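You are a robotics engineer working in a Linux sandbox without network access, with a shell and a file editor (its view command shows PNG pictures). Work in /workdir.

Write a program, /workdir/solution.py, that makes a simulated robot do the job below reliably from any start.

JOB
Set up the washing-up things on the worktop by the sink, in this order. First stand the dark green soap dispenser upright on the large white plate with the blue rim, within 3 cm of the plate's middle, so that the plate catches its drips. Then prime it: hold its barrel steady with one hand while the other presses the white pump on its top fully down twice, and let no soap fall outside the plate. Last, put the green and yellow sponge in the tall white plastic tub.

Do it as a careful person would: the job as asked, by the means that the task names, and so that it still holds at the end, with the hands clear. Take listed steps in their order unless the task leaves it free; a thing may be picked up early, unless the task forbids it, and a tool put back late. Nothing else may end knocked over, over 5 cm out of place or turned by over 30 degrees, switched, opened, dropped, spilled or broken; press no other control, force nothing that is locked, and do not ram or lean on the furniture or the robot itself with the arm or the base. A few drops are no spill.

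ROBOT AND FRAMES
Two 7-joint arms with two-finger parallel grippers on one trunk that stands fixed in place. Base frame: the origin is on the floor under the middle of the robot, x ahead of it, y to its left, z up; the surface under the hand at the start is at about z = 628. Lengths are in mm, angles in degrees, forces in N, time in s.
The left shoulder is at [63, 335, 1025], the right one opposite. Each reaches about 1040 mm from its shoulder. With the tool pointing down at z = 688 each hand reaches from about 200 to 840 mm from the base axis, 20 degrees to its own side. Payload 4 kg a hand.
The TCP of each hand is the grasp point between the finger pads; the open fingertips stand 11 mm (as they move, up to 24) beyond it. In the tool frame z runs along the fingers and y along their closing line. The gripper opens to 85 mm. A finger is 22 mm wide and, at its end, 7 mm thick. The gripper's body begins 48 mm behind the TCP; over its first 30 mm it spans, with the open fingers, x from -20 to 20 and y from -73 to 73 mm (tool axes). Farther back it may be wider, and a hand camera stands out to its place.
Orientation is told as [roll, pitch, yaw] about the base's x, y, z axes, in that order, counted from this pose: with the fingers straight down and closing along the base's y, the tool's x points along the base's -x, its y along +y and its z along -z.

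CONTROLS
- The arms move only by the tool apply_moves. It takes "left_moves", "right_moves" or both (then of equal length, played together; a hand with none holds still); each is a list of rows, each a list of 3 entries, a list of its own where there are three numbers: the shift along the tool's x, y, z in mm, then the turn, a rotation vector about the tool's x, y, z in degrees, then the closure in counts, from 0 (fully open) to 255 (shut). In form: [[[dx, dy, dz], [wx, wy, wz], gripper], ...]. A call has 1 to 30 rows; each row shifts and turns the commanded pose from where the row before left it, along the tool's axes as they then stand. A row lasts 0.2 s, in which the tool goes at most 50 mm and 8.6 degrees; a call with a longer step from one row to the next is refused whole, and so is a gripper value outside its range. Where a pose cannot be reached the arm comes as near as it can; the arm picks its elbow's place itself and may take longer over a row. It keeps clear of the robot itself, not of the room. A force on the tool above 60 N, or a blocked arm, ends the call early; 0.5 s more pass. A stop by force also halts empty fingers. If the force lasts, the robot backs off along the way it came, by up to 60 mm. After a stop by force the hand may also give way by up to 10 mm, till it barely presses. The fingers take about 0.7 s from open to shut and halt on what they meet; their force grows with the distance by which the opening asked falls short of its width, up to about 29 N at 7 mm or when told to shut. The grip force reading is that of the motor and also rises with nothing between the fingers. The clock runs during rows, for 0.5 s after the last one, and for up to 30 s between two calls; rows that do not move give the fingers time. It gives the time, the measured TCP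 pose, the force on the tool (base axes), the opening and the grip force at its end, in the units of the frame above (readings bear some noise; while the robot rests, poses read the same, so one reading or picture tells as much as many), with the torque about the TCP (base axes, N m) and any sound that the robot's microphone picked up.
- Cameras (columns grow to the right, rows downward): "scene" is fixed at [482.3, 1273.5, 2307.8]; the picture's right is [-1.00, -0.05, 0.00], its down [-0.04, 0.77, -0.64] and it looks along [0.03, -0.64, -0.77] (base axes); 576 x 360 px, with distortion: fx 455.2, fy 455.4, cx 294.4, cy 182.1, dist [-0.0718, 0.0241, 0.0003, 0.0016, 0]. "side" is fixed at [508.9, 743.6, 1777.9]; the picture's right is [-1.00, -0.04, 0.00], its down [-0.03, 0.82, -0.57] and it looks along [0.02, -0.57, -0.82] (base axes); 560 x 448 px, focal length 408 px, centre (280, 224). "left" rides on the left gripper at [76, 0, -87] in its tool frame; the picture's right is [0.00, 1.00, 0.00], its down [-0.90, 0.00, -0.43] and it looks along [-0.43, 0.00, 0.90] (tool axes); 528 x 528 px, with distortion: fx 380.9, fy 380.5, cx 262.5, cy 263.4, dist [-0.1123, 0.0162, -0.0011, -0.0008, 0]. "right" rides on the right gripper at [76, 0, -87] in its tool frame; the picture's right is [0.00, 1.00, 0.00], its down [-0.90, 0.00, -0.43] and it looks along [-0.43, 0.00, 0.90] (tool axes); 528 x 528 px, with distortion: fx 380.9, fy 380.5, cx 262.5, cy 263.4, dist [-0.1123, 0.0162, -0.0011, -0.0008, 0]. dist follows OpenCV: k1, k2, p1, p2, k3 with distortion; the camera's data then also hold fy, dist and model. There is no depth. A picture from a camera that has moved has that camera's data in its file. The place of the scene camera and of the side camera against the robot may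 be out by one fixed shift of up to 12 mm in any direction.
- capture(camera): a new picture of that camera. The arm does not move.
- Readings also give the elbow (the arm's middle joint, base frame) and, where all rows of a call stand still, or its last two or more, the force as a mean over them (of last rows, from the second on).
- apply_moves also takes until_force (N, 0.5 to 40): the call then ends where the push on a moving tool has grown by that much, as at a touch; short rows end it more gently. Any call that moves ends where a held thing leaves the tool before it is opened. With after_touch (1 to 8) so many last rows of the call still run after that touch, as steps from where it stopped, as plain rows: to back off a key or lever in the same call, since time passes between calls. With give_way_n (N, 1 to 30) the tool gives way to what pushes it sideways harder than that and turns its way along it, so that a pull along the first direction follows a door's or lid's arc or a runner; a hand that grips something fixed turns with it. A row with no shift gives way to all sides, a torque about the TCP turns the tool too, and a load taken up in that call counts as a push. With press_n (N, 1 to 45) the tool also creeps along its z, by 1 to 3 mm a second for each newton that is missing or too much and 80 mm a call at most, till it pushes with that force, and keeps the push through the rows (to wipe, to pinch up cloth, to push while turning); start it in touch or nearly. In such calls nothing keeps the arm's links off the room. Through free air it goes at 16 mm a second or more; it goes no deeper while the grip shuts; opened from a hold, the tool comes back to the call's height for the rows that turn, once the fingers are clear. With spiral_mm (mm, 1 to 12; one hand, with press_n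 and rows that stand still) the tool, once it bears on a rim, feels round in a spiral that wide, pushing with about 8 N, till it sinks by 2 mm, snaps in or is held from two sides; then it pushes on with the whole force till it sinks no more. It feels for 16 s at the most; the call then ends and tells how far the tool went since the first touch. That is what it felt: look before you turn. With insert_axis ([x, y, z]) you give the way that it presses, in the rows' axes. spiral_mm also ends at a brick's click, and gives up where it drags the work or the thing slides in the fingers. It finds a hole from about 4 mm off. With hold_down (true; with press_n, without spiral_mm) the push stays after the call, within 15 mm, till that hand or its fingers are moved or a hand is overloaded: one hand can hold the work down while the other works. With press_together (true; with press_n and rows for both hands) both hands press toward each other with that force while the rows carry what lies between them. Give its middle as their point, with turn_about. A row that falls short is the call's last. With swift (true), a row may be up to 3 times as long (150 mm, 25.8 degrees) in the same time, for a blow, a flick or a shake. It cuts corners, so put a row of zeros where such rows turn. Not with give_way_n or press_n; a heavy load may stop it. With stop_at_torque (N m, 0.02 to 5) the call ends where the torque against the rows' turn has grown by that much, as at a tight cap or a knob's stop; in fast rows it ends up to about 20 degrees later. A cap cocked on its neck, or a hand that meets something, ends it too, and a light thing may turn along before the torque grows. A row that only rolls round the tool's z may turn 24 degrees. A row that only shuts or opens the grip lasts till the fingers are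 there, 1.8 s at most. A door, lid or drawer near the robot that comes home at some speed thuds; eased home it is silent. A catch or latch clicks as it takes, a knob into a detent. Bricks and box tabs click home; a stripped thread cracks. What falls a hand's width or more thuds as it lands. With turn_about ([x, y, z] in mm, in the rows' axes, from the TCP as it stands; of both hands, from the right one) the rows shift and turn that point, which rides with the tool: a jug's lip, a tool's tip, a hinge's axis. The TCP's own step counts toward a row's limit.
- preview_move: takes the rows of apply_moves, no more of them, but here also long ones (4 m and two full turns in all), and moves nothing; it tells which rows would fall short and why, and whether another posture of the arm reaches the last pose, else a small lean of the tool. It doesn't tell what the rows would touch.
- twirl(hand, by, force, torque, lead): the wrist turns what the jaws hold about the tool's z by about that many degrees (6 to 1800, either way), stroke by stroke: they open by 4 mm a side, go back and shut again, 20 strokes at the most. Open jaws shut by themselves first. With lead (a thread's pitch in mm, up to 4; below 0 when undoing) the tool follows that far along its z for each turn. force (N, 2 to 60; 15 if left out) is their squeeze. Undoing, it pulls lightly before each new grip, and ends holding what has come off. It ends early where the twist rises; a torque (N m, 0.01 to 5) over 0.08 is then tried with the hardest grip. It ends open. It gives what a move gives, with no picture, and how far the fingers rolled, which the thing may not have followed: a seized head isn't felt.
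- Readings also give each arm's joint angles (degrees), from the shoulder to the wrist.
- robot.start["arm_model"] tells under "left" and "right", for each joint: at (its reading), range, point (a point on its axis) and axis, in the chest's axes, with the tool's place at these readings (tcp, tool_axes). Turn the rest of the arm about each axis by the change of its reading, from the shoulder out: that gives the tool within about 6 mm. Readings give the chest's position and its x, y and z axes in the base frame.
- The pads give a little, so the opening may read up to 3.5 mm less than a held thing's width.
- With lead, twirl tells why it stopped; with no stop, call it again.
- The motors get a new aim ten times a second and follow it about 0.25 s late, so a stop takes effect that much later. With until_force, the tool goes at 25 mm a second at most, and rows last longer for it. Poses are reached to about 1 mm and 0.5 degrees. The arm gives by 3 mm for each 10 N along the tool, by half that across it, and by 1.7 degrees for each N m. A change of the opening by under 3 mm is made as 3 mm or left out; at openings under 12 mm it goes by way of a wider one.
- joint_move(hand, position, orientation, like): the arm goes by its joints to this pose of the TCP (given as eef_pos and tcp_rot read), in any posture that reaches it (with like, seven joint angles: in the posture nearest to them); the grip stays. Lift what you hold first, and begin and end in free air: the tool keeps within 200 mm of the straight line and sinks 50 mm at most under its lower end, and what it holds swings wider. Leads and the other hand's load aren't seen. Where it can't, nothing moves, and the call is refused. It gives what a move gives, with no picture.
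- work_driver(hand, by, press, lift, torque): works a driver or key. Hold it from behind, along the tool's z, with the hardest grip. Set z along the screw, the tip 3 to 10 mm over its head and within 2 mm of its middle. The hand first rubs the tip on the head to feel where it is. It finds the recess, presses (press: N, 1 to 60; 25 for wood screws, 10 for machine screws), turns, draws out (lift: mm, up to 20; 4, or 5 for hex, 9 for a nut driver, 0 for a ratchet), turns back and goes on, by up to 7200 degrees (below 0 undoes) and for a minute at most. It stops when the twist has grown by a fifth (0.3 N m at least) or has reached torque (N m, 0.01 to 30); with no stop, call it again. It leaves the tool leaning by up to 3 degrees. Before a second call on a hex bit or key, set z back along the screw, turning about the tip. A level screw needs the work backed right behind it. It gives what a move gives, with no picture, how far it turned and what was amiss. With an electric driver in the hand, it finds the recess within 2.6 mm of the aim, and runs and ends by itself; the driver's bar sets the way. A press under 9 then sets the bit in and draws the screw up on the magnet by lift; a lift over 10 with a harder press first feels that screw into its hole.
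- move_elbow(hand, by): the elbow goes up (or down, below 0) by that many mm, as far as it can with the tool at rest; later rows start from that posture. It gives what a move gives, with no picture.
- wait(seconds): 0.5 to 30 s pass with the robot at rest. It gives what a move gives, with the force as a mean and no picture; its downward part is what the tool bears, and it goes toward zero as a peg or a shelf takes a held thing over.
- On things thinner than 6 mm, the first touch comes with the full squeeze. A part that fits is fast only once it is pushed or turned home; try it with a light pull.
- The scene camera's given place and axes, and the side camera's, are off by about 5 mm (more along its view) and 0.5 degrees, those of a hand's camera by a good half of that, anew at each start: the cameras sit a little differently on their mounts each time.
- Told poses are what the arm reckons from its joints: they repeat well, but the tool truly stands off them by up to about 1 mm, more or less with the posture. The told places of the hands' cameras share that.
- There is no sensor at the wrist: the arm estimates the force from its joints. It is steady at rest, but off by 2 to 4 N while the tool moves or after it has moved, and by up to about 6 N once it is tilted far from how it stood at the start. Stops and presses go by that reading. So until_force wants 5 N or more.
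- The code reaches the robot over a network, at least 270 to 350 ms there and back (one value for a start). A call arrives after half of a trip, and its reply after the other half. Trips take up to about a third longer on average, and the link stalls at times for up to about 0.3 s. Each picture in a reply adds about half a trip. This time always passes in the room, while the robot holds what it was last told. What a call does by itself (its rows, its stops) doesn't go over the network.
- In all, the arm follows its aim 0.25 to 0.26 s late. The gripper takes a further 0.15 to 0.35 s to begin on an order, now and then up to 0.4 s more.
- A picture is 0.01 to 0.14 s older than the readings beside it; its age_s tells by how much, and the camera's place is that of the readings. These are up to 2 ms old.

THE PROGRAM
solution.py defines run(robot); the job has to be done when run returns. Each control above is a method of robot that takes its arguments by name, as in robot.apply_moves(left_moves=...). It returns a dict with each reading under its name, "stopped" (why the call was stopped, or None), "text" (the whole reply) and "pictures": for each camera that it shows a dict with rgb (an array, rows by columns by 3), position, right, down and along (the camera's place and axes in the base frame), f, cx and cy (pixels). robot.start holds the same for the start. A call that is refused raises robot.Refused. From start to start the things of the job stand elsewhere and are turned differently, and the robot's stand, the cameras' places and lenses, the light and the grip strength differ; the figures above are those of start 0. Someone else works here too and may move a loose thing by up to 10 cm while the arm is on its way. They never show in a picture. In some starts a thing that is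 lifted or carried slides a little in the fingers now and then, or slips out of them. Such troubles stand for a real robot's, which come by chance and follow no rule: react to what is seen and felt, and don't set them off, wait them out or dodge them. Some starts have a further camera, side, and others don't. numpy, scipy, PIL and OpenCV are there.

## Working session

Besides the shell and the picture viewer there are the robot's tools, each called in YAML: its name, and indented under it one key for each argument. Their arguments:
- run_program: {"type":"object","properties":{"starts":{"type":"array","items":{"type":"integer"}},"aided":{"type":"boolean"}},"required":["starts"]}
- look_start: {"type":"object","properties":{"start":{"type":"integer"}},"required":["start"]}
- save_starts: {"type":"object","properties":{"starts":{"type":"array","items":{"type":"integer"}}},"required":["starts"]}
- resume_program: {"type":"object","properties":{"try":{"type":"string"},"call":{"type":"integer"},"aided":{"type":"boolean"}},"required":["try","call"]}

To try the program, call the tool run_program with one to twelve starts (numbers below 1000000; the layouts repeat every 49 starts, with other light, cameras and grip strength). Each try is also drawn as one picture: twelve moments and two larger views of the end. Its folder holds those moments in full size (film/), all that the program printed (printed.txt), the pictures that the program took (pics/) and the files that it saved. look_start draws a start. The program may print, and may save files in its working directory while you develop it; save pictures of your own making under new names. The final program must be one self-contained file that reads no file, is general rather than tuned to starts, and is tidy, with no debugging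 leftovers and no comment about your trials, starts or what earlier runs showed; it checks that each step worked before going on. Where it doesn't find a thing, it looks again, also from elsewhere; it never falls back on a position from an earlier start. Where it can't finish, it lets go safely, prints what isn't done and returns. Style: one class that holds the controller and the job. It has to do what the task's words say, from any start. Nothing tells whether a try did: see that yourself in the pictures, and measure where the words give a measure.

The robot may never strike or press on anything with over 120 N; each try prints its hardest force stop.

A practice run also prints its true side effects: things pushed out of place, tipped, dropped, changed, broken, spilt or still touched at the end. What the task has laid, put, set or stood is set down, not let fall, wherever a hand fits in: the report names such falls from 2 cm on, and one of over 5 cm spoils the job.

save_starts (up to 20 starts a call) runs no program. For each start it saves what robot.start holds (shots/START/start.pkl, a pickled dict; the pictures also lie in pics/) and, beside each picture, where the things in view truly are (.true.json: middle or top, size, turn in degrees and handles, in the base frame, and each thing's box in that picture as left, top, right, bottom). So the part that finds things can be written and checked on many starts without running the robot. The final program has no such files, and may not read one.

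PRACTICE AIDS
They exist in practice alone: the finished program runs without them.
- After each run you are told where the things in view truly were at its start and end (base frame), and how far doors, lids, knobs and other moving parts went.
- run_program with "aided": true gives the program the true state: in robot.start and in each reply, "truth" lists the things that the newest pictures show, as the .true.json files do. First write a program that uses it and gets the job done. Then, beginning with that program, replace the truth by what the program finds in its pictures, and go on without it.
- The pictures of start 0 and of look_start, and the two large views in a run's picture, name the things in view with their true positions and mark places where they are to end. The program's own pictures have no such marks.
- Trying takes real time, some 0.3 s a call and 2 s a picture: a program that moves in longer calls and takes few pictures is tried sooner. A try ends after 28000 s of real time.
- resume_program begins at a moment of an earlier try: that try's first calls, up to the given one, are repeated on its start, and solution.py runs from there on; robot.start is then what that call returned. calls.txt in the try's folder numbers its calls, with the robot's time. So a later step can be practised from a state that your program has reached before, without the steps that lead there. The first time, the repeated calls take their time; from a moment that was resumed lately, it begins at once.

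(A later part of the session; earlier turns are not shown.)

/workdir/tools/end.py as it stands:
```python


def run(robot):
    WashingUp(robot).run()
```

```bash
cd /workdir; cat src/00_head.py; cat src/40_see.py
```

```text
"""Sets up the washing-up things: dispenser on the plate, two pump strokes, sponge in the tub.

Lengths are in mm and angles in degrees, in the robot's base frame. A hand's pose is five numbers:
x, y, z of the TCP, the heading of the side that carries the camera, and the lean of the fingers
from straight down toward that heading. The closing line thus always lies level.
"""
import itertools

import cv2
import numpy as np
from scipy import ndimage, optimize
from scipy.spatial.transform import Rotation

HANDS = ("left", "right")
OPEN = 85.0
CAMERA = (76, 0, -87)

# The things. Outlines are (radius, height over the foot).
WORKTOP = 810.0
BARREL = ((36, 0), (38, 3), (38, 86), (15, 110))
COLLAR = ((13.8, 108), (13.8, 122))
STEM = ((5, 123), (5, 149))
HEAD = ((14.4, 149.5), (14.4, 160))
NOZZLE_LENGTH, NOZZLE_HEIGHT, NOZZLE_RADIUS, STROKE = 65.0, 153.5, 4.2, 14.0
PLATE_RADIUS, PLATE_HEIGHT, PLATE_FLOOR = 110.0, 27.0, 8.0
TUB, TUB_FLOOR = ((47.5, 0), (57.5, 130)), 5.0
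GLASS = ((31, 0), (41, 118))
BOWL = ((25, 0), (48, 25), (58, 56))
SPONGE = np.array([93.0, 62.5, 32.0])
VESSELS = {"plate": (((55, 0), (PLATE_RADIUS, PLATE_HEIGHT - 2), (PLATE_RADIUS, PLATE_HEIGHT)), "china"),
           "tub": (TUB, "white"), "glass": (GLASS, "glass"), "bowl": (BOWL, "china")}

# The robot's own column, and the space that the hands keep out of until they have seen what is in it.
TRUNK = (-70, 0, 90, 0, 1750)
UNSEEN = (((150, -1500, 0), (1500, 1500, WORKTOP + 165)), ((640, -1500, 0), (1500, 1500, 2000)))

# The kitchen's fixtures, measured from the point of the worktop's front edge that is in line with
# the sink's left side. Boxes are two corners; posts are x, y, radius, foot, top.
SILL = 566.0
BOXES = (((-30, 0, -810), (700, 1500, 0)), ((-30, -1500, -810), (700, 0, 4)),
         ((SILL, -1500, 0), (700, 1500, 115)), ((624, -1500, 0), (900, 1500, 900)), ((380, 665, 0), (700, 1500, 260)))
POSTS = ((499, -421, 25, 0, 15), (499, -421, 19, 0, 100), (499, -421, 14, 0, 400),
         (524, -459, 25, 50, 190), (459, -452, 22, 330, 440), (419, -482, 22, 360, 450),
         (379, -514, 22, 340, 440), (341, -544, 22, 290, 400))
BAGS = ((494, 6, 63, 230, 650), (494, -54, 63, 230, 650), (494, -4, 40, 199, 230), (494, -44, 40, 199, 230),
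        (493, -180, 62, 255, 630), (493, -224, 62, 255, 630), (493, -184, 38, 226, 255), (493, -220, 38, 226, 255))
BASIN = ((90, -800), (462, -29))
LEDGE = 4.0
WORK_AREA, LEDGE_AREA = ((0, 0), (570, 630)), ((450, -420), (570, 0))

# Where the hands look from at first, measured likewise, as poses.
LOOKOUTS = (("left", (170, 460, 380, 0, 28)), ("left", (240, 240, 290, 0, 50)),
            ("right", (300, -260, 230, 0, 64)), ("right", (290, -40, 230, 10, 64)))
# Where they search for a lost thing: hand, place and slant of the view.
SEARCH = (("left", (230, 200), 10), ("left", (230, 450), 10), ("left", (420, 180), 35), ("right", (470, -60), 50),
          ("right", (480, -280), 50), ("left", (420, 430), 35))
# Side grips on the barrel as lean, height over the foot and how much they are disliked.
BARREL_GRIPS = ((80, 68, 0), (70, 64, 15), (87, 78, 25), (60, 62, 60), (80, 73, 45))
STAND_OFF = 75.0
# Farther from its shoulder than this, an arm sinks under the dispenser's weight.
LOADED_REACH = 955.0
# Room is left under a carried thing for it to slide this far in the fingers. Beyond that it is gripped anew.
SLIDE_ROOM = 11.0
# The farthest that the barrel can slide and still be held. It is assumed for a slide that is felt but not seen.
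WORST_SLIDE = 32.0
# Grips on a lying thing as lean and the further lean that stands it up, and how far the sponge is squeezed.
FALLEN_GRIPS = ((-10, 90), (-20, 90), (-32, 90), (32, -90))
SPONGE_GRIPS = ((-20, 90), (-38, 90), (48, -90))
SQUEEZE = 12.5
MOST_SETBACKS = 14

# Pictures are redrawn for this pinhole camera. MOUNTS are the shifts that a hand's camera may have
# against its told place, and PAD_EDGES the edges of an open finger that show which it is.
PICTURE = 600
PINHOLE = np.array([[380, 0, PICTURE / 2], [0, 380, PICTURE / 2], [0, 0, 1.0]])
MOUNTS = np.array(list(itertools.product(np.arange(-7, 7.1, 0.5), repeat=3)))
PAD_EDGES = (((11, 49.5, -24), (11, 48.9, 6)), ((11, 43.9, -24), (11, 43.9, 6)),
             ((11, 44.5, 8.2), (11, 48.5, 8.2)), ((11, 44.5, -26.5), (11, 48.5, -26.5)),
             ((-11, 42.6, -24), (-11, 42.6, 7)), ((-6, 42.6, 11), (6, 42.6, 11)))


class Setback(Exception):
    """A step did not go as planned."""


class WashingUp:
    """The controller and the job."""

    def __init__(self, robot):
        self.robot = robot
        self.state = robot.start
        self.random = np.random.default_rng(0)
        self.arms = {hand: self.read_arm(hand) for hand in HANDS}
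        self.asked_gap = {hand: OPEN for hand in HANDS}
        self.mount_score = {hand: -1e-6 * np.linalg.norm(MOUNTS, axis=1) for hand in HANDS}
        self.tints = {hand: np.zeros((0, 3)) for hand in HANDS}
        self.corner = None
        self.bags = []
        self.things = {}
        self.last_view = {}
        self.clutter = None
        self.held = {}
        self.fetched = False
        self.on_plate = False
        self.strokes = 0
        self.stowed = False
        self.setbacks = 0


    # ------------------------------------------------------------------ seeing

    def look(self, hand, close=False):
        self.last_view[hand] = self.view(hand, self.robot.capture(camera=hand)["pictures"][hand], close)
        return self.last_view[hand]

    def view(self, hand, picture, close=False):
        """A hand's picture freed of distortion, with each pixel rated from -1 to 1 for every colour.

        The robot itself is left out, except in a close view, which is for things in front of the fingers.
        """
        lens = np.diag([picture["f"], picture.get("fy", picture["f"]), 1.0])
        lens[:2, 2] = picture["cx"], picture["cy"]
        grid = cv2.initUndistortRectifyMap(lens, np.array(picture.get("dist", np.zeros(5))), None, PINHOLE,
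                                           (PICTURE, PICTURE), cv2.CV_32FC1)
        rgb = cv2.GaussianBlur(cv2.remap(picture["rgb"].astype(np.float32), *grid, cv2.INTER_LINEAR), (0, 0), 0.7)
        view = {"hand": hand, "told": np.array(picture["position"], float), "tool": self.tool(hand)[1],
                "matrix": PINHOLE @ np.array([picture["right"], picture["down"], picture["along"]])}
        rgb = self.balance(hand, rgb)
        shade = np.log(rgb + 12)
        if self.gap(hand) > OPEN - 1:
            self.calibrate(view, shade[..., 1])
        seen = cv2.remap(np.ones(picture["rgb"].shape[:2], np.uint8), *grid, cv2.INTER_NEAREST)
        view["seen"] = cv2.erode(seen, np.ones((5, 5))).astype(np.float32) * (close or ~self.hidden(view))
        view.update({name: (2 * share - 1) * view["seen"] for name, share in self.colours(rgb, shade).items()})
        return view

    def balance(self, hand, rgb):
        """A picture without its camera's colour cast, which is judged by all the bright, pale pixels seen so far.

        A channel that is overexposed counts as no dimmer than the others.
        """
        pixels = rgb[::6, ::6].reshape(-1, 3) + 1
        bright, cast = pixels[(pixels.max(1) < 250) & (pixels[:, 1] > 130)], np.zeros(3)
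        tints = self.tints[hand] = np.vstack([self.tints[hand], np.log(bright / bright[:, 1:2])])
        for _ in range(3):
            cast = np.median(np.vstack([cast, tints[np.abs(tints - cast).max(1) < 0.22]]), 0)
        even = rgb / np.exp(cast).astype(np.float32)
        return even + np.clip((rgb - 244) / 8, 0, 1) * (even.max(-1, keepdims=True) - even)

    @staticmethod
    def colours(rgb, shade):
        """How much each pixel looks like each of the things, from 0 to 1. shade is the picture's logarithm."""
        def rising(values, low, high):
            return np.clip((values - low) / (high - low), 0, 1).astype(np.float32)

        def blurred(values, width):
            return cv2.GaussianBlur(values, (0, 0), width)

        red, light, blue = shade[..., 0] - shade[..., 1], rgb[..., 1], shade[..., 2] - shade[..., 1]
        yellow = rising(-blue - red, 0.28, 0.4) * rising(np.abs(red - 0.1), 0.19, 0.11) * rising(light, 55, 75)
        overexposed = rising(light, 232, 246) * rising(np.abs(red), 0.16, 0.1)
        yellow = np.maximum(yellow, overexposed * rising(-blue, 0.12, 0.2))
        green = rising(-red, 0.09, 0.19) * rising(-blue, 0.09, 0.17) * rising(blue - red, -0.34, -0.19)
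        wood = rising(red, 0.12, 0.23) * rising(rgb[..., 0] - light, 14, 24) * (1 - yellow)
        nearby = np.maximum(cv2.dilate(light, np.ones((7, 7))), 140)
        white = rising(light / nearby, 0.55, 0.75) * rising(np.abs(red), 0.16, 0.09) * rising(np.abs(blue), 0.24, 0.16)
        rim = rising(blue - red, 0.1, 0.22) * rising(light, 55, 75)
        scourer = rising(-red, 0.27, 0.39) * rising(-blue, 0.11, 0.21)
        bottle = rising(-red, -0.09, 0.07) * rising(blue, 0.05, -0.03) * rising(light, 135, 105) * (1 - scourer)
        glow = (rgb[..., 0] / 255) ** 2.2 - (light / 255) ** 2.2
        usual = (cv2.blur(glow * wood, (151, 151)) + 1e-4) / (cv2.blur(wood, (151, 151)) + 1e-3)
        busy = blurred(np.sqrt((cv2.Sobel(shade, -1, 1, 0) ** 2 + cv2.Sobel(shade, -1, 0, 1) ** 2).sum(-1)), 1.5)
        glassy = np.maximum(rising(glow / usual, 0.6, 0.3), rising(busy, 0.5, 1.1))
        glassy *= 1 - rising(blurred(rim + scourer, 4), 0.1, 0.4)
        return {"wood": wood, "white": white, "china": np.maximum(white, rim), "dark": 1 - np.maximum(white, rim),
                "sponge": np.maximum(green, yellow), "bottle": bottle,
                "glass": glassy * (1 - blurred(white, 2)) + 0.5 * blurred(white, 2)}

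    def calibrate(self, view, shade):
        """Gathers evidence on how far a hand's camera sits from its told place, from the edges of the open pads."""
        hand, (place, axes) = view["hand"], self.tool(view["hand"])
        slopes = [cv2.Sobel(cv2.GaussianBlur(shade, (0, 0), 0.8), -1, *order) for order in ((1, 0), (0, 1))]
        for edge in np.concatenate([np.array(PAD_EDGES) * [1, side, 1] for side in (-1, 1)]):
            points = place + self.spread(edge, int(np.linalg.norm(edge[1] - edge[0]) / 5) + 2) @ axes.T
            spots = (points - view["told"] - (MOUNTS @ axes.T)[:, None]) @ view["matrix"].T
            spots = (spots[..., :2] / spots[..., 2:]).astype(np.float32)
            along = (spots[:, -1] - spots[:, 0]).mean(0)
            across = (slopes[0] * along[1] - slopes[1] * along[0]) / np.linalg.norm(along)
            contrast = np.abs(cv2.remap(across, spots, None, cv2.INTER_LINEAR).mean(1))
            self.mount_score[hand] += np.sqrt(contrast) * len(points)

    def eye(self, view):
        return view["told"] + view["tool"] @ MOUNTS[self.mount_score[view["hand"]].argmax()]

    def project(self, view, points):
        spots = (points - self.eye(view)) @ view["matrix"].T
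        return spots[..., :2] / np.maximum(spots[..., 2:], 1)

    def sample(self, view, colour, points):
        spots = self.project(view, points)
        return ndimage.map_coordinates(view[colour], np.moveaxis(spots[..., ::-1], -1, 0), order=1)

    @staticmethod
    def rays(view, step):
        """The directions in which squares of step by step pixels look."""
        pixels = np.broadcast_arrays(*np.meshgrid(*[np.arange((step - 1) / 2, PICTURE, step)] * 2), 1)
        rays = np.stack(pixels, -1) @ np.linalg.inv(view["matrix"]).T
        return rays / np.linalg.norm(rays, axis=-1, keepdims=True)

    def hidden(self, view):
        """The pixels that the robot's own hands and arms may cover."""
        rays = self.rays(view, 4)
        covered = np.zeros(rays.shape[:2], bool)
        for hand in HANDS:
            balls = self.placed(self.hand_balls(self.gap(hand)), *self.tool(hand))
            if hand != view["hand"]:
                balls = [*balls, *self.arm_balls(hand, self.joints(hand))]
            for *centre, radius in balls:
                offset = centre - self.eye(view)
                if np.linalg.norm(offset) > radius + 30:
                    covered |= rays @ offset > np.sqrt(offset @ offset - (radius + 3) ** 2)
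        return np.kron(covered, np.ones((4, 4), bool))

    @classmethod
    def turned(cls, outline):
        """Points on an upright body of revolution."""
        circle = cls.level(np.arange(0, 360, 10.0))
        return np.concatenate([circle * radius + [0, 0, height] for radius, height in outline])

    def paint(self, view, parts):
        """A patch of the picture in which each convex part is painted with its number, and where the patch lies."""
        spots = [np.clip(self.project(view, points), -2000, 2000) for points, _ in parts]
        low = np.clip(np.concatenate(spots).min(0) - 9, 0, PICTURE).astype(int)
        high = np.clip(np.concatenate(spots).max(0) + 10, 0, PICTURE).astype(int)
        patch = np.zeros(np.maximum(high - low, 0)[::-1], np.uint8)
        for number, part in enumerate(spots if patch.size else (), 1):
            cv2.fillConvexPoly(patch, cv2.convexHull(np.round((part - low) * 16).astype(np.int32)), number, shift=4)
        return patch, (slice(low[1], high[1]), slice(low[0], high[0]))

    def match(self, views, parts):
        """How well convex parts, each with its colour, explain the views: 1 is perfect, 0 says nothing."""
        colours = sorted({colour for _, colour in parts} - {None, "background"})
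        background = np.array([True] + [colour == "background" for _, colour in parts])
        agreed, seen, whole = np.zeros((3, 2, len(colours)))
        for view in views:
            patch, window = self.paint(view, parts)
            for index, colour in enumerate(colours if patch.any() else ()):
                inside = np.array([False] + [own == colour for _, own in parts], np.uint8)[patch]
                around = cv2.dilate(inside, np.ones((3, 3)), iterations=7) * background[patch]
                for row, (mask, sign) in enumerate(((inside, 1), (around, -1))):
                    agreed[row, index] += sign * np.sum(view[colour][window] * mask)
                    seen[row, index] += np.sum(view["seen"][window] * mask)
                    whole[row, index] += np.count_nonzero(mask)
        return float(np.mean(agreed / (0.85 * seen + 0.15 * whole + 150)))

    def fit(self, views, model, seeds, steps):
        """The best match of a model and its parameters, climbing from the best seeds."""
        results, begun = [], []
        for _, best in sorted(((self.match(views, model(*seed)), tuple(seed)) for seed in seeds), reverse=True)[:12]:
            if len(begun) == 3 or any(np.all(np.abs(np.subtract(best, seed)) < 5 * np.array(steps)) for seed in begun):
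                continue
            begun.append(best)
            for scale in (1, 0.4):
                simplex = best + np.vstack([np.zeros(len(steps)), np.diag(steps) * scale])
                options = {"initial_simplex": simplex, "xatol": 0.2, "fatol": 1e-3, "maxfev": 150}
                found = optimize.minimize(lambda guess: -self.match(views, model(*guess)), best,
                                          method="Nelder-Mead", options=options)
                best = found.x
            if np.all(np.abs(best - begun[-1])[:2] < 45):
                results.append((-found.fun, best))
        return max(results, key=lambda result: result[0], default=(0.0, None))

    def seeds(self, views, colour, region, height, radius):
        """Places in a region (two corners) around which the views mostly show a colour at some height."""
        x, y = self.choices(*(np.arange(low, high, np.clip(radius / 3, 12, 25)) for low, high in zip(*region)))
        points = np.stack([x, y, np.full(len(x), height)], -1)
        around = points[:, None] + 0.6 * radius * self.level(np.arange(0, 360, 45.0))
        rating = sum(self.sample(view, colour, around).mean(1) for view in views)
        return points[[index for index in np.argsort(-rating)[:250] if rating[index] > 0.1], :2]

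    @staticmethod
    def masked(view, keep):
        return {key: layer * keep if np.shape(layer) == keep.shape else layer for key, layer in view.items()}

    def blank(self, views, names):
        """The views with these things, as far as they are known, taken out."""
        parts = [part for name in names if name in self.things for part in self.parts(name, self.things[name])]
        views = list(views)
        for index, view in enumerate(views if parts else ()):
            patch, window = self.paint(view, parts)
            covered = np.zeros((PICTURE, PICTURE), np.uint8)
            covered[window] = patch
            views[index] = self.masked(view, cv2.dilate(covered, np.ones((7, 7))) == 0)
        return views

    def over_wood(self, view):
        """The pixels that have the wooden part of the worktop, or its upstand, behind them."""
        eye, rays = self.eye(view), self.rays(view, 1)
        spots = eye[:2] + rays[..., :2] * (eye[2] - WORKTOP) / np.maximum(-rays[..., 2:], 1e-3) - self.corner
        return np.all((spots > 4) & (spots < (720, WORK_AREA[1][1] + 50)), -1)
```

```bash
cd /workdir; cat src/45_find.py; cat src/20_room.py; cat tools/dbg_drop.py; cat tools/t21.py; cat tools/build.sh
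```

```text
    # ------------------------------------------------------------------ finding things

    def find_corner(self, views):
        """Notes where the wood ends: at the worktop's front edge and at the sink's left side."""
        def edge(places, others, order):
            points = np.stack(np.broadcast_arrays(places[:, None], others, WORKTOP), -1)[..., order]
            beside = 4 * np.eye(3)[order[0]]
            wood = [sum(self.sample(view, "wood", points + side * beside) for view in views) for side in (-1, 1)]
            step = ndimage.gaussian_filter1d((np.clip(wood[1], -1, 1) - np.clip(wood[0], -1, 1)).mean(1), 3)
            return places[step.argmax()], step.max() > 0.8

        front, clear = edge(np.arange(100.0, 500), np.arange(-300.0, 500, 10), [0, 1, 2])
        side, also = edge(np.arange(-500.0, 350), front + np.arange(70.0, 450, 10), [1, 0, 2])
        if clear and also:
            self.corner = np.array([front, side])
            self.bags = list(np.add(BAGS, (front, side, 0, WORKTOP, WORKTOP)))
        return clear and also

    def ground(self, x, y):
        """The point of the worktop, the sink's ledge or the plate at which a thing would stand."""
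        if "plate" in self.things and np.linalg.norm(self.things["plate"]["place"][:2] - (x, y)) < PLATE_RADIUS - 30:
            return np.array([x, y, WORKTOP + PLATE_FLOOR])
        return np.array([x, y, WORKTOP + LEDGE * np.clip((self.corner[1] - y + 30) / 20, 0, 1)])

    def parts(self, name, thing):
        """A thing's convex parts, each as points and a colour.

        The glass's middle, and the barrel's edges and lower part, take on the colour of what is around them.
        """
        if name in VESSELS:
            parts = [(self.turned(VESSELS[name][0]), VESSELS[name][1])]
            parts += [(self.turned([(18, 12), (29, 112)]), None)] * (name == "glass")
        elif name == "sponge":
            parts = [(self.choices(*[(-0.5, 0.5)] * 3).T * SPONGE, "sponge")]
        else:
            tube = self.turned([(NOZZLE_RADIUS, 10), (NOZZLE_RADIUS, NOZZLE_LENGTH)])[::3, ::-1] + [0, 0, NOZZLE_HEIGHT]
            parts = [(self.turned(BARREL), None if thing["axes"][2, 2] > 0.7 else "bottle"),
                     (self.turned([(34, 55), (34, 85), (12, 110)]), "bottle"), (self.turned(COLLAR), "bottle"),
                     (self.turned(STEM), "white"), (self.turned(HEAD), "white"), (tube, "white")]
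        return [(thing["place"] + points @ thing.get("axes", np.eye(3)).T, colour) for points, colour in parts]

    def find(self, name, views):
        """Looks for a thing in the views and notes where it is. Tells whether it was found."""
        if name in VESSELS:
            thing = self.find_vessel(name, views)
        else:
            thing = self.find_sponge(views) if name == "sponge" else self.find_dispenser(views)
        if thing:
            self.things[name] = thing
        return bool(thing)

    def find_vessel(self, name, views):
        """A round thing. The farther from where it was last seen, the better it has to match."""
        def thing(x, y):
            return {"place": np.array([x, y, WORKTOP + LEDGE * (name == "bowl")])}

        outline, colour = VESSELS[name]
        views = self.blank(views, {"plate", "dispenser", "sponge", "tub"} - {name})
        if name == "glass":
            views = [self.masked(view, self.over_wood(view)) for view in views]
        region = self.corner + np.array(LEDGE_AREA if name == "bowl" else WORK_AREA)
        last = [self.things[name]["place"][:2]] if name in self.things else []
        found, to_beat = None, 0.36 if name == "glass" else 0.55
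        for seeds in (last, self.seeds(views, colour, region, WORKTOP + outline[-1][1] / 3, outline[-1][0])):
            score, best = self.fit(views, lambda x, y: self.parts(name, thing(x, y)), seeds, (10, 10))
            if last and best is not None:
                score -= min(np.linalg.norm(best - last[0]) / 1000, 0.17)
            if score > to_beat:
                found, to_beat = thing(*best), score
        return found

    def standing(self, x, y, nozzle=0.0):
        """A standing dispenser: its foot, and its axes along the nozzle, across and upward."""
        return {"place": self.ground(x, y), "axes": Rotation.from_euler("z", nozzle, degrees=True).as_matrix()}

    def find_on_plate(self, view):
        """The dispenser from above: a dark barrel on the white plate, crossed by the white pump."""
        def model(*guess):
            return [(points, "background" if colour == "white" else "dark")
                    for points, colour in self.parts("dispenser", self.standing(*guess))]

        middle = self.things["plate"]["place"][:2]
        seeds = self.seeds([view], "dark", (middle - 45, middle + 45), WORKTOP + 80, 40)
        best = self.fit([view], lambda x, y: model(x, y)[:-1], seeds, (6, 6))[1]
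        if best is None:
            return None
        score, best = self.fit([view], model, [(*best, nozzle) for nozzle in range(-180, 180, 6)], (2, 2, 6))
        return score > 0.5 and self.standing(*best)

    def lying(self, x, y, heading, roll=0.0, pitch=0.0, rise=0.0):
        """A dispenser on its side, from the middle of its barrel and the heading of its pump."""
        axes = Rotation.from_euler("zyz", (roll, 90 - pitch, heading), degrees=True).as_matrix()
        return {"place": self.ground(x, y) + (0, 0, BARREL[1][0] + rise) - 50 * axes[:, 2], "axes": axes}

    def fit_dispenser(self, views, posed, seeds, steps):
        """The dispenser's best match in one kind of pose: first without its nozzle, then with it."""
        def model(*guess):
            return self.parts("dispenser", posed(*guess))

        score, best = self.fit(views, lambda *guess: model(*guess)[:-1], seeds, 4 * np.array(steps))
        if score < 0.2:
            return score, None
        return self.fit(views, model, [(*best, nozzle) for nozzle in range(-180, 180, 6)], (*steps, 6))

    def find_dispenser(self, views):
        """The dispenser, standing or, once it has been handled, perhaps fallen over."""
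        region = self.corner + np.array([(WORK_AREA[0][0], LEDGE_AREA[0][1]), WORK_AREA[1]])
        seeds = self.seeds(views, "bottle", region, WORKTOP + 85, 36)
        score, best = self.fit_dispenser(views, self.standing, seeds, (2, 2))
        if self.fetched and score < 0.62:
            spots = self.seeds(views, "bottle", region, WORKTOP + 45, 45)[:40]
            seeds = [(*spot, heading) for spot in spots for heading in range(0, 360, 30)]
            if self.fallen():
                foot, axis = self.things["dispenser"]["place"], self.things["dispenser"]["axes"][:, 2]
                seeds.append((*(foot + 50 * axis)[:2], np.degrees(np.arctan2(*axis[1::-1]))))
            fallen, pose = self.fit_dispenser(views, self.lying, seeds, (2, 2, 4))
            if fallen > max(score, 0.38):
                if np.linalg.norm(self.things["plate"]["place"][:2] - pose[:2]) < PLATE_RADIUS + 30:
                    pose = self.fit(views, lambda *guess: self.parts("dispenser", self.lying(*guess)),
                                    [(*pose, 0, 0)], (4, 4, 3, 6, 6, 8))[1]
                return pose is not None and self.lying(*pose)
        return score > 0.47 and self.standing(*best)

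    def find_sponge(self, views):
        """The sponge, resting on any of its sides: its middle, and its axes along its length, width and thickness."""
        def thing(x, y, heading):
            axes = np.insert(self.level(np.array([heading, heading + 90.0])), upward, (0, 0, 1), 0).T
            return {"place": self.ground(x, y) + (0, 0, SPONGE[upward] / 2), "axes": axes}

        views, found, to_beat = self.blank(views, ["dispenser"]), None, 0.55
        for upward in (2, 1, 0):
            spots = self.seeds(views, "sponge", self.corner + np.array(WORK_AREA), WORKTOP + SPONGE[upward] / 2, 20)
            seeds = [(*spot, heading) for spot in spots for heading in (0, 45, 90, 135)]
            score, best = self.fit(views, lambda *guess: self.parts("sponge", thing(*guess)), seeds, (8, 8, 12))
            if score > to_beat:
                found, to_beat = thing(*best), score
        return found

    def find_clutter(self, views):
        """Covers whatever else lies low on the worktop with posts."""
        x, y = self.choices(*(np.arange(low, high, 5.0) for low, high in zip(*(self.corner + np.array(WORK_AREA)))))
        points = np.stack([x, y, np.full(len(x), WORKTOP + 18)], -1)
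        wood = np.array([self.sample(view, "wood", points) for view in self.blank(views, self.things)])
        taken = (wood.min(0) < -0.5) & (wood.max(0) < 0.5) & (y > self.corner[1] + 15) & (x > self.corner[0] + 15)
        taken = ndimage.binary_opening(taken.reshape(len(set(x)), -1), np.ones((3, 3))).ravel()
        points, self.clutter = points[taken, :2], []
        while len(points) and len(self.clutter) < 30:
            near = np.linalg.norm(points[:, None] - points, axis=-1) < 24
            group = near[near.sum(1).argmax()]
            middle = points[group].mean(0)
            radius = np.linalg.norm(points[group] - middle, axis=1).max() + 4
            self.clutter.append((*middle, radius, WORKTOP, WORKTOP + 40))
            points = points[~group]
    # ------------------------------------------------------------------ keeping clear

    @staticmethod
    def fingertip(gap):
        """How far the fingertips stand beyond the TCP."""
        return 24 - 13 * (gap / OPEN) ** 2.7

    @classmethod
    def hand_balls(cls, gap):
        """The gripper, its camera and the wrist as balls (x, y, z, radius) in the tool frame."""
        tip = cls.fingertip(gap)
        knuckle, crank = np.array([gap / 2 + 21.5, tip - 49]), np.array([57 + gap / 14, -68 - gap / 6])
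        balls = [(0, 0, -64, 18), (0, 0, -122, 42), (0, 0, -160, 42), (0, 0, -205, 45), (0, 0, -255, 48),
                 (0, 0, -309, 56), (84, 0, -97, 21), (56, 0, -114, 10), (62, 0, -155, 21)]
        for side in (-1, 1):
            balls += [(x, side * (gap / 2 + 6.5), tip - back, 7) for x in (-5, 5) for back in (6, 18, 30)]
            balls += [(x, *(knuckle + (crank - knuckle) * share) * [side, 1], 11.5)
                      for x in (-6, 6) for share in (0, 0.33, 0.67, 1)]
            balls += [(0, side * 24, -72, 21), (62, side * 30, -155, 21)]
            balls += [(-42, side * 9, z, 18) for z in (-92, -107)]
        return np.array(balls, float)

    @staticmethod
    def placed(balls, place, axes):
        """Balls given in the tool frame, in the base frame."""
        centres = place[..., None, :] + balls[..., :3] @ np.swapaxes(axes, -1, -2)
        return np.concatenate([centres, np.broadcast_to(balls[..., 3:], centres.shape[:-1] + (1,))], -1)

    def arm_balls(self, hand, joints):
        points = self.forward(self.arms[hand], joints)[2]
        centres = self.spread(points[..., [1, 3, 5], :], 5)[..., 2:-1, :]
        return np.concatenate([centres, np.full(centres.shape[:-1] + (1,), 56.0)], -1)

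    def hand_with_load(self, hand):
        """A hand as it is now and what it holds, as balls in the tool frame."""
        balls, (place, axes) = self.hand_balls(self.gap(hand)), self.tool(hand)
        if hand not in self.held:
            return balls
        load = self.balls_of(self.held[hand]["name"])
        load = np.concatenate([load, load[load[:, 2] <= np.median(load[:, 2])] - (0, 0, SLIDE_ROOM, 0)])
        return np.concatenate([balls, self.placed(load, -place @ axes, axes.T)])

    def body(self, hand, joints):
        """The whole arm with its hand, as balls."""
        place, axes = self.forward(self.arms[hand], joints)[:2]
        gripper = self.placed(self.hand_balls(self.gap(hand)), place, axes)
        return np.concatenate([gripper, self.arm_balls(hand, joints)], -2)

    def balls_of(self, name):
        """The dispenser or the sponge as balls, where it was last seen."""
        thing = self.things[name]
        if name == "sponge":
            centres = self.choices(np.linspace(-37, 37, 6), (-22, 0, 22), (-7, 7)).T
            return self.placed(np.insert(centres, 3, 10, 1), thing["place"], thing["axes"])
        balls = [(0, 0, 38, 38), (0, 0, 64, 38), (0, 0, 86, 29), (0, 0, 115, 16), (0, 0, 148, 16)]
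        balls += [(along, 0, NOZZLE_HEIGHT, 6) for along in (25, 37, 49, 60)]
        balls += [(*(28 * self.level(heading)[:2]), 10, 11) for heading in np.arange(0, 360, 45.0)]
        return self.placed(np.array(balls, float), thing["place"], thing["axes"])

    def posts_of(self, name):
        """A thing as upright posts: x, y, radius, foot and top."""
        thing = self.things[name]
        x, y, foot = thing["place"]
        if name in VESSELS:
            radius, height = VESSELS[name][0][-1]
            return [(x, y, radius, foot, foot + height)]
        if name == "dispenser" and thing["axes"][2, 2] > 0.9:
            spout = thing["place"] + np.outer((25, 38, 50, 61), thing["axes"][:, 0])
            return ([(x, y, 38, foot, foot + 92), (x, y, 27, foot, foot + 104), (x, y, 15, foot, foot + 160)]
                    + [(*point[:2], 6, foot + 148, foot + 158) for point in spout])
        balls = self.balls_of(name)[:9] if name == "dispenser" else self.placed(
            np.insert(self.choices((-30, 0, 30), (-15, 15), (0,)).T, 3, 18, 1), thing["place"], thing["axes"])
        return [(x, y, radius, z - radius, z + radius) for x, y, z, radius in balls]

    def obstacles(self, hand, without=()):
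        """What a hand has to keep clear of: boxes, upright posts, the tub, and the other arm as balls.

        Things can be left out by name, and so can the "bags", the "worktop" and the other "arm".
        """
        other = HANDS[hand == "left"]
        room = {"boxes": list(UNSEEN), "posts": [TRUNK], "tubs": [],
                "balls": [] if "arm" in without else self.body(other, self.joints(other))}
        if self.corner is not None:
            room["boxes"] = list(np.add(BOXES[1:] if "worktop" in without else BOXES, (*self.corner, WORKTOP)))
            room["boxes"] += UNSEEN[:1] if self.clutter is None else ()
            room["posts"] += [*np.add(POSTS, (*self.corner, 0, WORKTOP, WORKTOP)), *(self.clutter or ())]
            room["posts"] += [] if "bags" in without else self.bags
        for name in sorted(set(self.things) - set(without) - {self.held.get(hand, {}).get("name")}):
            if name == "tub":
                room["tubs"].append(self.things[name]["place"])
            else:
                room["posts"] += self.posts_of(name)
        return room

    @staticmethod
    def clearance(balls, room):
        """The least distance between any of the balls and the room."""
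        x, y, z, radius = np.moveaxis(balls.astype(np.float32), -1, 0)
        least = np.full(x.shape, 1000, np.float32)

        def listed(kind):
            return np.array(room.get(kind, ()), float).tolist()

        def outside(*gaps):
            inside = np.minimum(np.maximum.reduce(gaps), 0)
            return inside + np.sqrt(sum(np.maximum(gap, 0) ** 2 for gap in gaps))

        for low, high in listed("boxes"):
            least = np.minimum(least, outside(*(np.maximum(a - v, v - b) for v, a, b in zip((x, y, z), low, high))))
        for px, py, size, foot, top in listed("posts"):
            sideways = np.sqrt((x - px) ** 2 + (y - py) ** 2) - size
            least = np.minimum(least, outside(sideways, np.maximum(foot - z, z - top)))
        for px, py, foot in listed("tubs"):
            wall = np.interp(z - foot, *np.array(TUB).T[::-1]) - 1.5
            sideways = np.abs(np.sqrt((x - px) ** 2 + (y - py) ** 2) - wall) - 1.5
            least = np.minimum(least, outside(sideways, z - foot - TUB[-1][1]))
        low, high = ([bound(values) for values in (x, y, z)] for bound in (np.min, np.max))
        for px, py, pz, size in listed("balls"):
            if np.all(np.abs(np.clip((px, py, pz), low, high) - (px, py, pz)) < size + 110):
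                least = np.minimum(least, np.sqrt((x - px) ** 2 + (y - py) ** 2 + (z - pz) ** 2) - size - 6)
        return (least - radius).min(-1)

    def bag_push(self, balls):
        """How far balls come within a finger's width of the hanging bags, which swing aside when brushed."""
        return np.maximum(8 - self.clearance(balls, {"posts": self.bags}), 0)



class Logged(WashingUp):
    def __init__(self, robot):
        super().__init__(robot)
        self.trace = open("trace.txt", "w")
        self.n = 0
        np.set_printoptions(precision=1, suppress=True, linewidth=200)

    def say(self, *a):
        print(*a, file=self.trace, flush=True)

    def call(self, control, **arguments):
        import sys
        stopped = super().call(control, **arguments)
        hand = arguments.get("hand") or ("right" if "right_moves" in arguments else "left")
        f = sys._getframe(1); names = []
        while f and len(names) < 3:
            names.append(f.f_code.co_name); f = f.f_back
        d = self.state
        self.say(d["time"], "/".join(names[::-1]), hand[0], self.pose(hand), "F", d[hand + "_wrist_force"], "g", d[hand + "_finger_gap"],
                 d[hand + "_grip_force"], "q", np.round(self.joints(hand)).astype(int), stopped or "",
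                 " ".join(l for l in d["text"].splitlines() if "sound" in l.lower() or "heard" in l.lower()))
        return stopped

    def view(self, hand, picture, close=False):
        import pickle
        self.n += 1
        pickle.dump((hand, picture, {k: v for k, v in self.state.items() if k != "pictures"}, self.things, self.corner, None, self.held,
                     {h: MOUNTS[self.mount_score[h].argmax()] for h in HANDS}), open(f"look{self.n:02d}.pkl", "wb"))
        self.say("look", self.n, hand)
        return super().view(hand, picture, close)

    def fit(self, *a):
        r = super().fit(*a)
        self.scores = [*getattr(self, "scores", []), round(float(r[0]), 2)]
        return r

    def find(self, name, views):
        self.scores = []
        found = super().find(name, views)
        t = self.things.get(name, {})
        self.say("  find", name, found, t.get("place"), self.scores,
                 (round(np.degrees(np.arctan2(*t["axes"][1::-1, 0]))), t["axes"][2]) if "axes" in t else "")
        return found


    def find_on_plate(self, view):
        t = super().find_on_plate(view)
        self.say("  on plate", t and (t["place"], self.scores[-1], round(np.degrees(np.arctan2(*t["axes"][1::-1, 0])))))
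        return t


    def find_dropped(self, hand):
        self.scores = []
        super().find_dropped(hand)
        self.say("  dropped", self.scores, self.things["dispenser"]["place"], round(self.nozzle()))

    def recover(self):
        import sys, traceback
        tb = sys.exc_info()[2]
        self.say("RECOVER", sys.exc_info()[1], "/".join(f.name for f in traceback.extract_tb(tb)[1:]))
        super().recover()

    def check_hold(self, hand):
        good = super().check_hold(hand)
        h = self.held[hand]
        self.say("  slip", h["slip"], round(self.match([self.last_view[hand]], self.parts(h["name"], self.things[h["name"]])[:5]), 2), "hang", round(self.hang(hand), 1), good)
        return good



class Dropper(Logged):
    """lets the dispenser fall during carries, to practise the recovery"""
    drops, rng = 0, None

    def true(self, tag, state):
        for t in state.get("truth") or []:
            if t["name"] in ("dish soap dispenser",):
                self.say("  TRUE", tag, np.array(t["centre"]), t.get("yaw"))

    def look(self, hand, close=False):
        reply = self.robot.capture(camera=hand)
        self.last_view[hand] = self.view(hand, reply["pictures"][hand], close)
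        if close or self.drops: self.true(self.n, reply)
        return self.last_view[hand]

    def call(self, control, **arguments):
        import sys
        self.rng = self.rng or np.random.default_rng(int(abs(self.robot.start["pictures"]["left"]["rgb"].sum())))
        rows = arguments.get("right_moves")
        if (rows and len(rows) >= 5 and self.drops < 3 and sys._getframe(2).f_code.co_name == "carry" and sys._getframe(3).f_code.co_name == "lower_onto_plate"
                and self.pose("right")[1] > self.corner[1] + 20 and self.rng.random() < (0.8, 0.6, 0.6)[self.drops]):
            self.drops += 1
            rows = [list(r) for r in rows[:5]]; rows[1][2] = 0
            super().call(control, right_moves=rows)
            return "SIMULATED DROP"
        return super().call(control, **arguments)


def run(robot):
    Dropper(robot).run()
import sys; sys.path.insert(0,'/workdir/tools')
from ds import *
T=[]
for a in sys.argv[1:]:
    run,n=a.split(':'); n=int(n); J,V=replay(run,n); J.at(n); v=J.view(V[n]["hand"],V[n]["pic"],True)|{"pic":V[n]["pic"]}; h=v['hand']; pose=J.pose(h)
    ahead,aside=J.choices(np.arange(-40,21,6),np.arange(-42,43,6)); seeds=J.shifted(np.tile(pose,(len(ahead),1)),ahead,aside)[:,:2]
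    out=[]
    for sl in (slice(0,5),slice(4,5)):
        score,best=J.fit([v],lambda x,y:J.parts('dispenser',J.standing(x,y))[sl],seeds,(4,4))
        out.append((round(float(score),2),best,best is not None and (best-pose[:2])@J.level(pose[3]+np.array([0,90]))[:,:2].T))
        if sl.start==0: P=J.parts('dispenser',J.standing(*best))[:5] if best is not None else []
    print(a,*out[0],'|',*out[1])
    T.append(overlay(J,v,P))
T+=[T[0]*0]*(-len(T)%4)
cv2.imwrite('/workdir/out/a.png',cv2.resize(np.vstack([np.hstack(T[i:i+4]) for i in range(0,len(T),4)]),None,fx=.55,fy=.55,interpolation=cv2.INTER_AREA))
#!/bin/bash
cd /workdir; cat src/*.py $1 > ${2:-solution.py}
```

```bash
cd /workdir; cp out/final_v3.py solution.py; tools/build.sh tools/end.py out/final.py; diff out/final_v3.py out/final.py; cat tools/edit.py; cat tools/mkres.py; cat tools/dbg_res.py | tail -40
```

```text
574c574
<         """Takes a held thing to a pose, low and over the worktop rather than the basin. Tells whether it got there."""
---
>         """Takes a held thing to a pose, low and where a fall would do the least harm. Tells whether it got there."""
575a576
>         loose = {"posts": self.obstacles(hand, ["plate", "sponge", "bags"])["posts"]}
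583,585c584,587
<             high = np.maximum(ways[..., 2] - max(start[2], goal[2]), 0)
<             cost += self.overreach(hand, ways).sum(-1)
<             return cost + (steps * (0.06 * exposed + 0.001 * high)[:, 1:]).sum(-1), fault + faults
---
>             landed = ways[..., None, :4] * (1, 1, 0, 0) + (0, 0, WORKTOP + 20, BARREL[1][0])
>             risk = 0.1 * exposed + 0.003 * np.clip(35 - self.clearance(landed, loose), 0, 70)
>             risk += 0.001 * np.maximum(ways[..., 2] - max(start[2], goal[2]), 0)
>             return cost + self.overreach(hand, ways).sum(-1) + (steps * risk[:, 1:]).sum(-1), fault + faults
588c590
<         return not self.slide(hand, *way, pace=25, heed=heed)
---
>         return not self.slide(hand, *way, pace=16, heed=heed)
591,592c593,595
<         """Draws an empty hand straight out of wherever it is."""
<         ahead, aside, up = self.choices((0, -40, -80), (-30, 0, 30), (0, 25, 70, 120))
---
>         """Draws an empty hand straight out of wherever it is, after a step sideways if it would catch otherwise."""
>         dodge, ahead, aside, up = self.choices((0, -12, 12, -24, 24), (0, -40, -80, -120), (-30, 0, 30),
>                                                (0, 25, 70, 120))
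594c597,598
<         ways = self.spread(np.stack([start, self.shifted(start, ahead, aside, up)], 1), 12)
---
>         corners = np.stack([start, self.shifted(start, 0, dodge), self.shifted(start, ahead, dodge + aside, up)], 1)
>         ways = self.spread(corners, 16)
597c601,603
<             cost = 10 * np.maximum(clear[:, 0] - clear.min(1), 0) + 100 * faults
---
>             steps = np.linalg.norm(np.diff(ways[..., :3], axis=1), axis=-1)
>             cost = 10 * np.maximum(np.minimum(clear[:, 0], 10) - clear.min(1), 0) + 100 * faults
>             cost += (steps * (0.02 + 0.03 * np.maximum(8 - clear[:, 1:], 0))).sum(1) + 0.05 * np.abs([dodge, aside]).sum(0)
599c605
<             self.slide(hand, ways[np.argmin(cost + 0.05 * np.abs(aside) + 0.02 * (up - ahead)), -1], pace=12)
---
>             self.slide(hand, *corners[cost.argmin(), 1:], pace=10)
603,604c609,610
<     def look(self, hand):
<         self.last_view[hand] = self.view(hand, self.robot.capture(camera=hand)["pictures"][hand])
---
>     def look(self, hand, close=False):
>         self.last_view[hand] = self.view(hand, self.robot.capture(camera=hand)["pictures"][hand], close)
607,608c613,617
<     def view(self, hand, picture):
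<         """A hand's picture freed of distortion, with each pixel rated from -1 to 1 for every colour."""
---
>     def view(self, hand, picture, close=False):
>         """A hand's picture freed of distortion, with each pixel rated from -1 to 1 for every colour.
> 
>         The robot itself is left out, except in a close view, which is for things in front of the fingers.
>         """
621c630
<         view["seen"] = cv2.erode(seen, np.ones((5, 5))).astype(np.float32) * ~self.hidden(view)
---
>         view["seen"] = cv2.erode(seen, np.ones((5, 5))).astype(np.float32) * (close or ~self.hidden(view))
1069a1079,1088
>     def find_dropped(self, hand):
>         """Opens a hand that has lost its load and sees whether the dispenser has landed between the fingers."""
>         name, place = self.held[hand]["name"], self.pose(hand)[:2]
>         self.let_go(hand)
>         if name == "dispenser":
>             seeds = place + self.choices(*[np.arange(-70, 71, 10)] * 2).T
>             score, best = self.fit_dispenser([self.look(hand, close=True)], self.standing, seeds, (2, 2))
>             if score > 0.3:
>                 self.things[name] = self.standing(*best)
> 
1074c1093,1096
<         if hand not in self.held or not self.holds(hand):
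---
>         if hand not in self.held:
>             return
>         if not self.holds(hand):
>             self.find_dropped(hand)
def sub(f,a,b,n=1):
    f='/workdir/'+f; s=open(f).read(); assert s.count(a)>=1,(f,a); open(f,'w').write(s.replace(a,b) if n==0 else s.replace(a,b,n))
def between(f,a,b,new):
    f='/workdir/'+f; s=open(f).read(); i=s.index(a); j=s.index(b,i) if b else len(s); open(f,'w').write(s[:i]+new+s[j:])
"""harness that takes up a try at a real drop: mkres.py layout nozzle"""
import sys,pickle,base64; sys.path.insert(0,'/workdir/tools')
from off import *
k=int(sys.argv[1]); S=pickle.load(open('/workdir/shots/0/start.pkl','rb'))
blob=base64.b64encode(pickle.dumps((world(k),S['arm_model'],S['chest axes'],S['chest position']))).decode()
open('/workdir/tools/dbg_res.py','w').write(open('/workdir/tools/dbg.py').read().split('def run(robot)')[0]+f'''
def run(robot):
    import pickle, base64
    (corner, W, clutter), model, axes, place = pickle.loads(base64.b64decode("{blob}"))
    robot.start.setdefault("arm_model", model); robot.start.setdefault("chest axes", axes); robot.start.setdefault("chest position", place)
    J = Logged(robot)
    J.corner, J.things, J.clutter, J.fetched = corner, W, clutter, True
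    J.bags = list(np.add(BAGS, (*corner, 0, 810, 810)))
    J.asked_gap["right"] = 0
    p, A = J.tool("right")
    t = J.things["dispenser"] = {{**J.standing(0, 0, {sys.argv[2]}), "place": p - (0, 0, 66)}}
    J.held["right"] = {{"name": "dispenser", "gap": 73.5, "checked": 73.1, "rest": J.pose("right"), "offset": (t["place"] - p) @ A, "turn": A.T @ t["axes"], "slip": np.zeros(3)}}
    print(J.pose("right"), J.gap("right"), J.state["right_grip_force"])
    try:
        raise Setback("dropped")
    except Setback:
        J.recover()
''')
        t = super().find_on_plate(view)
        self.say("  on plate", t and (t["place"], self.scores[-1], round(np.degrees(np.arctan2(*t["axes"][1::-1, 0])))))
        return t


    def find_dropped(self, hand):
        self.scores = []
        super().find_dropped(hand)
        self.say("  dropped", self.scores, self.things["dispenser"]["place"], round(self.nozzle()))

    def recover(self):
        import sys, traceback
        tb = sys.exc_info()[2]
        self.say("RECOVER", sys.exc_info()[1], "/".join(f.name for f in traceback.extract_tb(tb)[1:]))
        super().recover()

    def check_hold(self, hand):
        good = super().check_hold(hand)
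        h = self.held[hand]
        self.say("  slip", h["slip"], round(self.match([self.last_view[hand]], self.parts(h["name"], self.things[h["name"]])[:5]), 2), "hang", round(self.hang(hand), 1), good)
        return good



def run(robot):
    import pickle, base64
    (corner, W, clutter), model, axes, place = pickle.loads(base64.b64decode("gASVRwsAAAAAAAAojBZudW1weS5fY29yZS5tdWx0aWFycmF5lIwMX3JlY29uc3RydWN0lJOUjAVudW1weZSMB25kYXJyYXmUk5RLAIWUQwFilIeUUpQoSwFLAoWUaAOMBWR0eXBllJOUjAJmOJSJiIeUUpQoSwOMATyUTk5OSv////9K/////0sAdJRiiUMQAAAAAABgb0AAAAAAAABHwJR0lGJ9lCiMBXBsYXRllH2UjAVwbGFjZZRoAmgFSwCFlGgHh5RSlChLAUsDhZRoD4lDGAAAAAAAgIBAAAAAAAAQeUAAAAAAAFCJQJR0lGJzjAN0dWKUfZRoF2gCaAVLAIWUaAeHlFKUKEsBSwOFlGgPiUMYAAAAAAAYhUAAAAAAAMBiQAAAAAAAUIlAlHSUYnOMBGJvd2yUfZRoF2gCaAVLAIWUaAeHlFKUKEsBSwOFlGgPiUMYAAAAAAD4h0AAAAAAAJBxwAAAAAAAcIlAlHSUYnOMCWRpc3BlbnNlcpR9lChoF2gCaAVLAIWUaAeHlFKUKEsBSwOFlGgPiUMYAAAAAAAYiEAAAAAAAKBiwAAAAAAAcIlAlHSUYowEYXhlc5RoAmgFSwCFlGgHh5RSlChLAUsDSwOGlGgPiUNIl3//rsM77b/SGgYh+QfavwAAAAAAAACA0hoGIfkH2j+Xf/+uwzvtvwAAAAAAAAAAAAAAAAAAAAAAAAAAAAAAgAEAAAAAAPA/lHSUYnWMBnNwb25nZZR9lChoF2gCaAVLAIWUaAeHlFKUKEsBSwOFlGgPiUMYAAAAAAAwckAAAAAAADB0QAAAAAAA0IlAlHSUYmg2aAJoBUsAhZRoB4eUUpQoSwFLA0sDhpRoD4lDSABU347v/Ka/15CuIr337z8AAAAAAAAAANeQriK99++/AFTfju/8pr8AAAAAAAAAgAAAAAAAAACAAAAAAAAAAAAAAAAAAADwP5R0lGJ1jAVnbGFzc5R9lGgXaAJoBUsAhZRoB4eUUpQoSwFLA4WUaA+JQxgAAAAAACCDQAAAAAAAADNAAAAAAABQiUCUdJRic3VdlCgoaACMBnNjYWxhcpSTlGgPQwgAAAAAAOB3QJSGlFKUaFVoD0MIAAAAAACAW0CUhpRSlEsXTSoDTVIDdJQoaFVoD0MIAAAAAADAdECUhpRSlGhVaA9DCAAAAAAAAElAlIaUUpRLF00qA01SA3SUKGhVaA9DCAAAAAAAYHZAlIaUUpRoVWgPQwgAAAAAAAB9QJSGlFKUSxtNKgNNUgN0lChoVWgPQwgAAAAAABB2QJSGlFKUaFVoD0MIAAAAAADAf0CUhpRSlEsaTSoDTVIDdJQoaFVoD0MIAAAAAADgdUCUhpRSlGhVaA9DCAAAAAAAgIFAlIaUUpRLGk0qA01SA3SUZYeUfZQojARsZWZ0lH2UKIwCYXSUXZQoR0A9aPXCj1wpR0AHR64UeuFIR8ABmZmZmZmaR0BTrMzMzMzNRz+8KPXCj1wpR0BYl64UeuFIR0BijXCj1wo9ZYwFcmFuZ2WUXZQoXZQoR8Bl4AAAAAAAR0Bl4AAAAAAAZV2UKEfAX4AAAAAAAEdAX4AAAAAAAGVdlChHwGXgAAAAAABHQGXgAAAAAABlXZQoR0AAAAAAAAAAR0BiIAAAAAAAZV2UKEfAZeAAAAAAAEdAZeAAAAAAAGVdlChHwF1AAAAAAABHQF1AAAAAAABlXZQoR8Bl4AAAAAAAR0Bl4AAAAAAAZWWMBXBvaW50lF2UKF2UKEdATgAAAAAAAEdAdKAAAAAAAEfAYAzMzMzMzWVdlChHQE9MzMzMzM1HQHTrMzMzMzNHAAAAAAAAAABlXZQoR0BSxmZmZmZmR0B08AAAAAAAR0BqQzMzMzMzZV2UKEdAVEAAAAAAAEdAdETMzMzMzUdAekMzMzMzM2VdlChHQG+pmZmZmZpHQGpczMzMzM1HQHwrMzMzMzNlXZQoR0B1aAAAAAAAR0BjeZmZmZmaR0B9IZmZmZmaZV2UKEdAdWZmZmZmZkdAY3MzMzMzM0dAcqszMzMzM2Vlj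ARheGlzlF2UKF2UKEcAAAAAAAAAAEcAAAAAAAAAAEe/8AAAAAAAAGVdlChHP99uLrHEMspHP+vgDRtxdY5HAAAAAAAAAABlXZQoRz+moWHk92X+R7+Zf2K2rn1WRz/v9Vmz0HyFZV2UKEc/4MVtXPqs2kc/60BOpKjBVUe/XyEtdzGPxWVdlChHP+r3Zf2K2rpHv+CV6eGwiaBHP8KwIMSbpeNlXZQoRz/gw8nuy/sWRz/rQfIS13MZR78aNuLrHEMtZV2UKEc/M6kqMFUyYUe/M6kqMFUyYUe/8AAAAAAAAGVljAZzbGlkZXOUXZQoiYmJiYmJiWWMA3RjcJRdlChHQHVoAAAAAABHQGNzMzMzMzNHQGOTMzMzMzNljAl0b29sX2F4ZXOUXZQoXZQoR7/wAAAAAAAARz8qNuLrHEMtR78zqSowVTJhZV2UKEc/Kjbi6xxDLUc/8AAAAAAAAEe/M6kqMFUyYWVdlChHPzOpKjBVMmFHvzOpKjBVMmFHv/AAAAAAAABlZXWMBXJpZ2h0lH2UKGh9XZQoR8AZwo9cKPXDR0AUmZmZmZmaR0BBRmZmZmZmR0BTVmZmZmZmR8AHwo9cKPXDR0BYnhR64UeuR8BhcAAAAAAAZWh/XZQoXZQoR8Bl4AAAAAAAR0Bl4AAAAAAAZV2UKEfAX4AAAAAAAEdAX4AAAAAAAGVdlChHwGXgAAAAAABHQGXgAAAAAABlXZQoR0AAAAAAAAAAR0BiIAAAAAAAZV2UKEfAZeAAAAAAAEdAZeAAAAAAAGVdlChHwF1AAAAAAABHQF1AAAAAAABlXZQoR8Bl4AAAAAAAR0Bl4AAAAAAAZWVoiF2UKF2UKEdATgAAAAAAAEfAdKAAAAAAAEfAYAzMzMzMzWVdlChHQE2zMzMzMzNHwHT0zMzMzM1HAAAAAAAAAABlXZQoR0BTYAAAAAAAR8B1fMzMzMzNR0BqMAAAAAAAZV2UKEdAWRmZmZmZmkfAdVGZmZmZmkdAeiszMzMzM2VdlChHQHBYAAAAAABHwH1hmZmZmZpHQHwMzMzMzM1lXZQoR0B1VMzMzMzNR8CAzzMzMzMzR0B9BMzMzMzNZV2UKEdAdVTMzMzMzUfAgMzMzMzMzUdAcozMzMzMzWVlaJFdlChdlChHAAAAAAAAAABHAAAAAAAAAABHP/AAAAAAAABlXZQoRz+8uSOinHeaRz/vzGPxQSBcRwAAAAAAAAAAZV2UKEe/ttXPqs2ehEc/hK9PDYRNAUe/7987ZFocrGVdlChHP+TqSowVTJhHP+gpx3mmtQtHv6oPkJa7mMhlXZQoR7/oFvAGjbi7Rz/kiaAnUlRhR7/CrNnoPkJbZV2UKEc/5MImgJ1JUkc/6FocrAgxJ0c/Ojbi6xxDLWVdlChHP019v0h/y5JHv1VMmF8G9pRHP/AAAAAAAABlZWiaXZQoiYmJiYmJiWVonF2UKEdAdVMzMzMzM0fAgMszMzMzM0dAY1mZmZmZmmVonl2UKF2UKEe/8AAAAAAAAEe/TX2/SH/Lkkc/TX2/SH/LkmVdlChHv019v0h/y5JHP/AAAAAAAABHP1VMmF8G9pRlXZQoR79Nfb9If8uSRz9VTJhfBvaUR7/wAAAAAAAAZWV1dV2UKF2UKEc/8AAAAAAAAEe/Kjbi6xxDLUcAAAAAAAAAAGVdlChHPyo24uscQy1HP/AAAAAAAABHAAAAAAAAAABlXZQoRwAAAAAAAAAARwAAAAAAAAAARz/wAAAAAAAAZWVdlChHP7mZmZmZmZpHP7mZmZmZmZpHQJACzMzMzM1ldJQu"))
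    robot.start.setdefault("arm_model", model); robot.start.setdefault("chest axes", axes); robot.start.setdefault("chest position", place)
    J = Logged(robot)
    J.corner, J.things, J.clutter, J.fetched = corner, W, clutter, True
    J.bags = list(np.add(BAGS, (*corner, 0, 810, 810)))
    J.asked_gap["right"] = 0
    p, A = J.tool("right")
    t = J.things["dispenser"] = {**J.standing(0, 0, 185), "place": p - (0, 0, 66)}
    J.held["right"] = {"name": "dispenser", "gap": 73.5, "checked": 73.1, "rest": J.pose("right"), "offset": (t["place"] - p) @ A, "turn": A.T @ t["axes"], "slip": np.zeros(3)}
    print(J.pose("right"), J.gap("right"), J.state["right_grip_force"])
    try:
        raise Setback("dropped")
    except Setback:
        J.recover()
```

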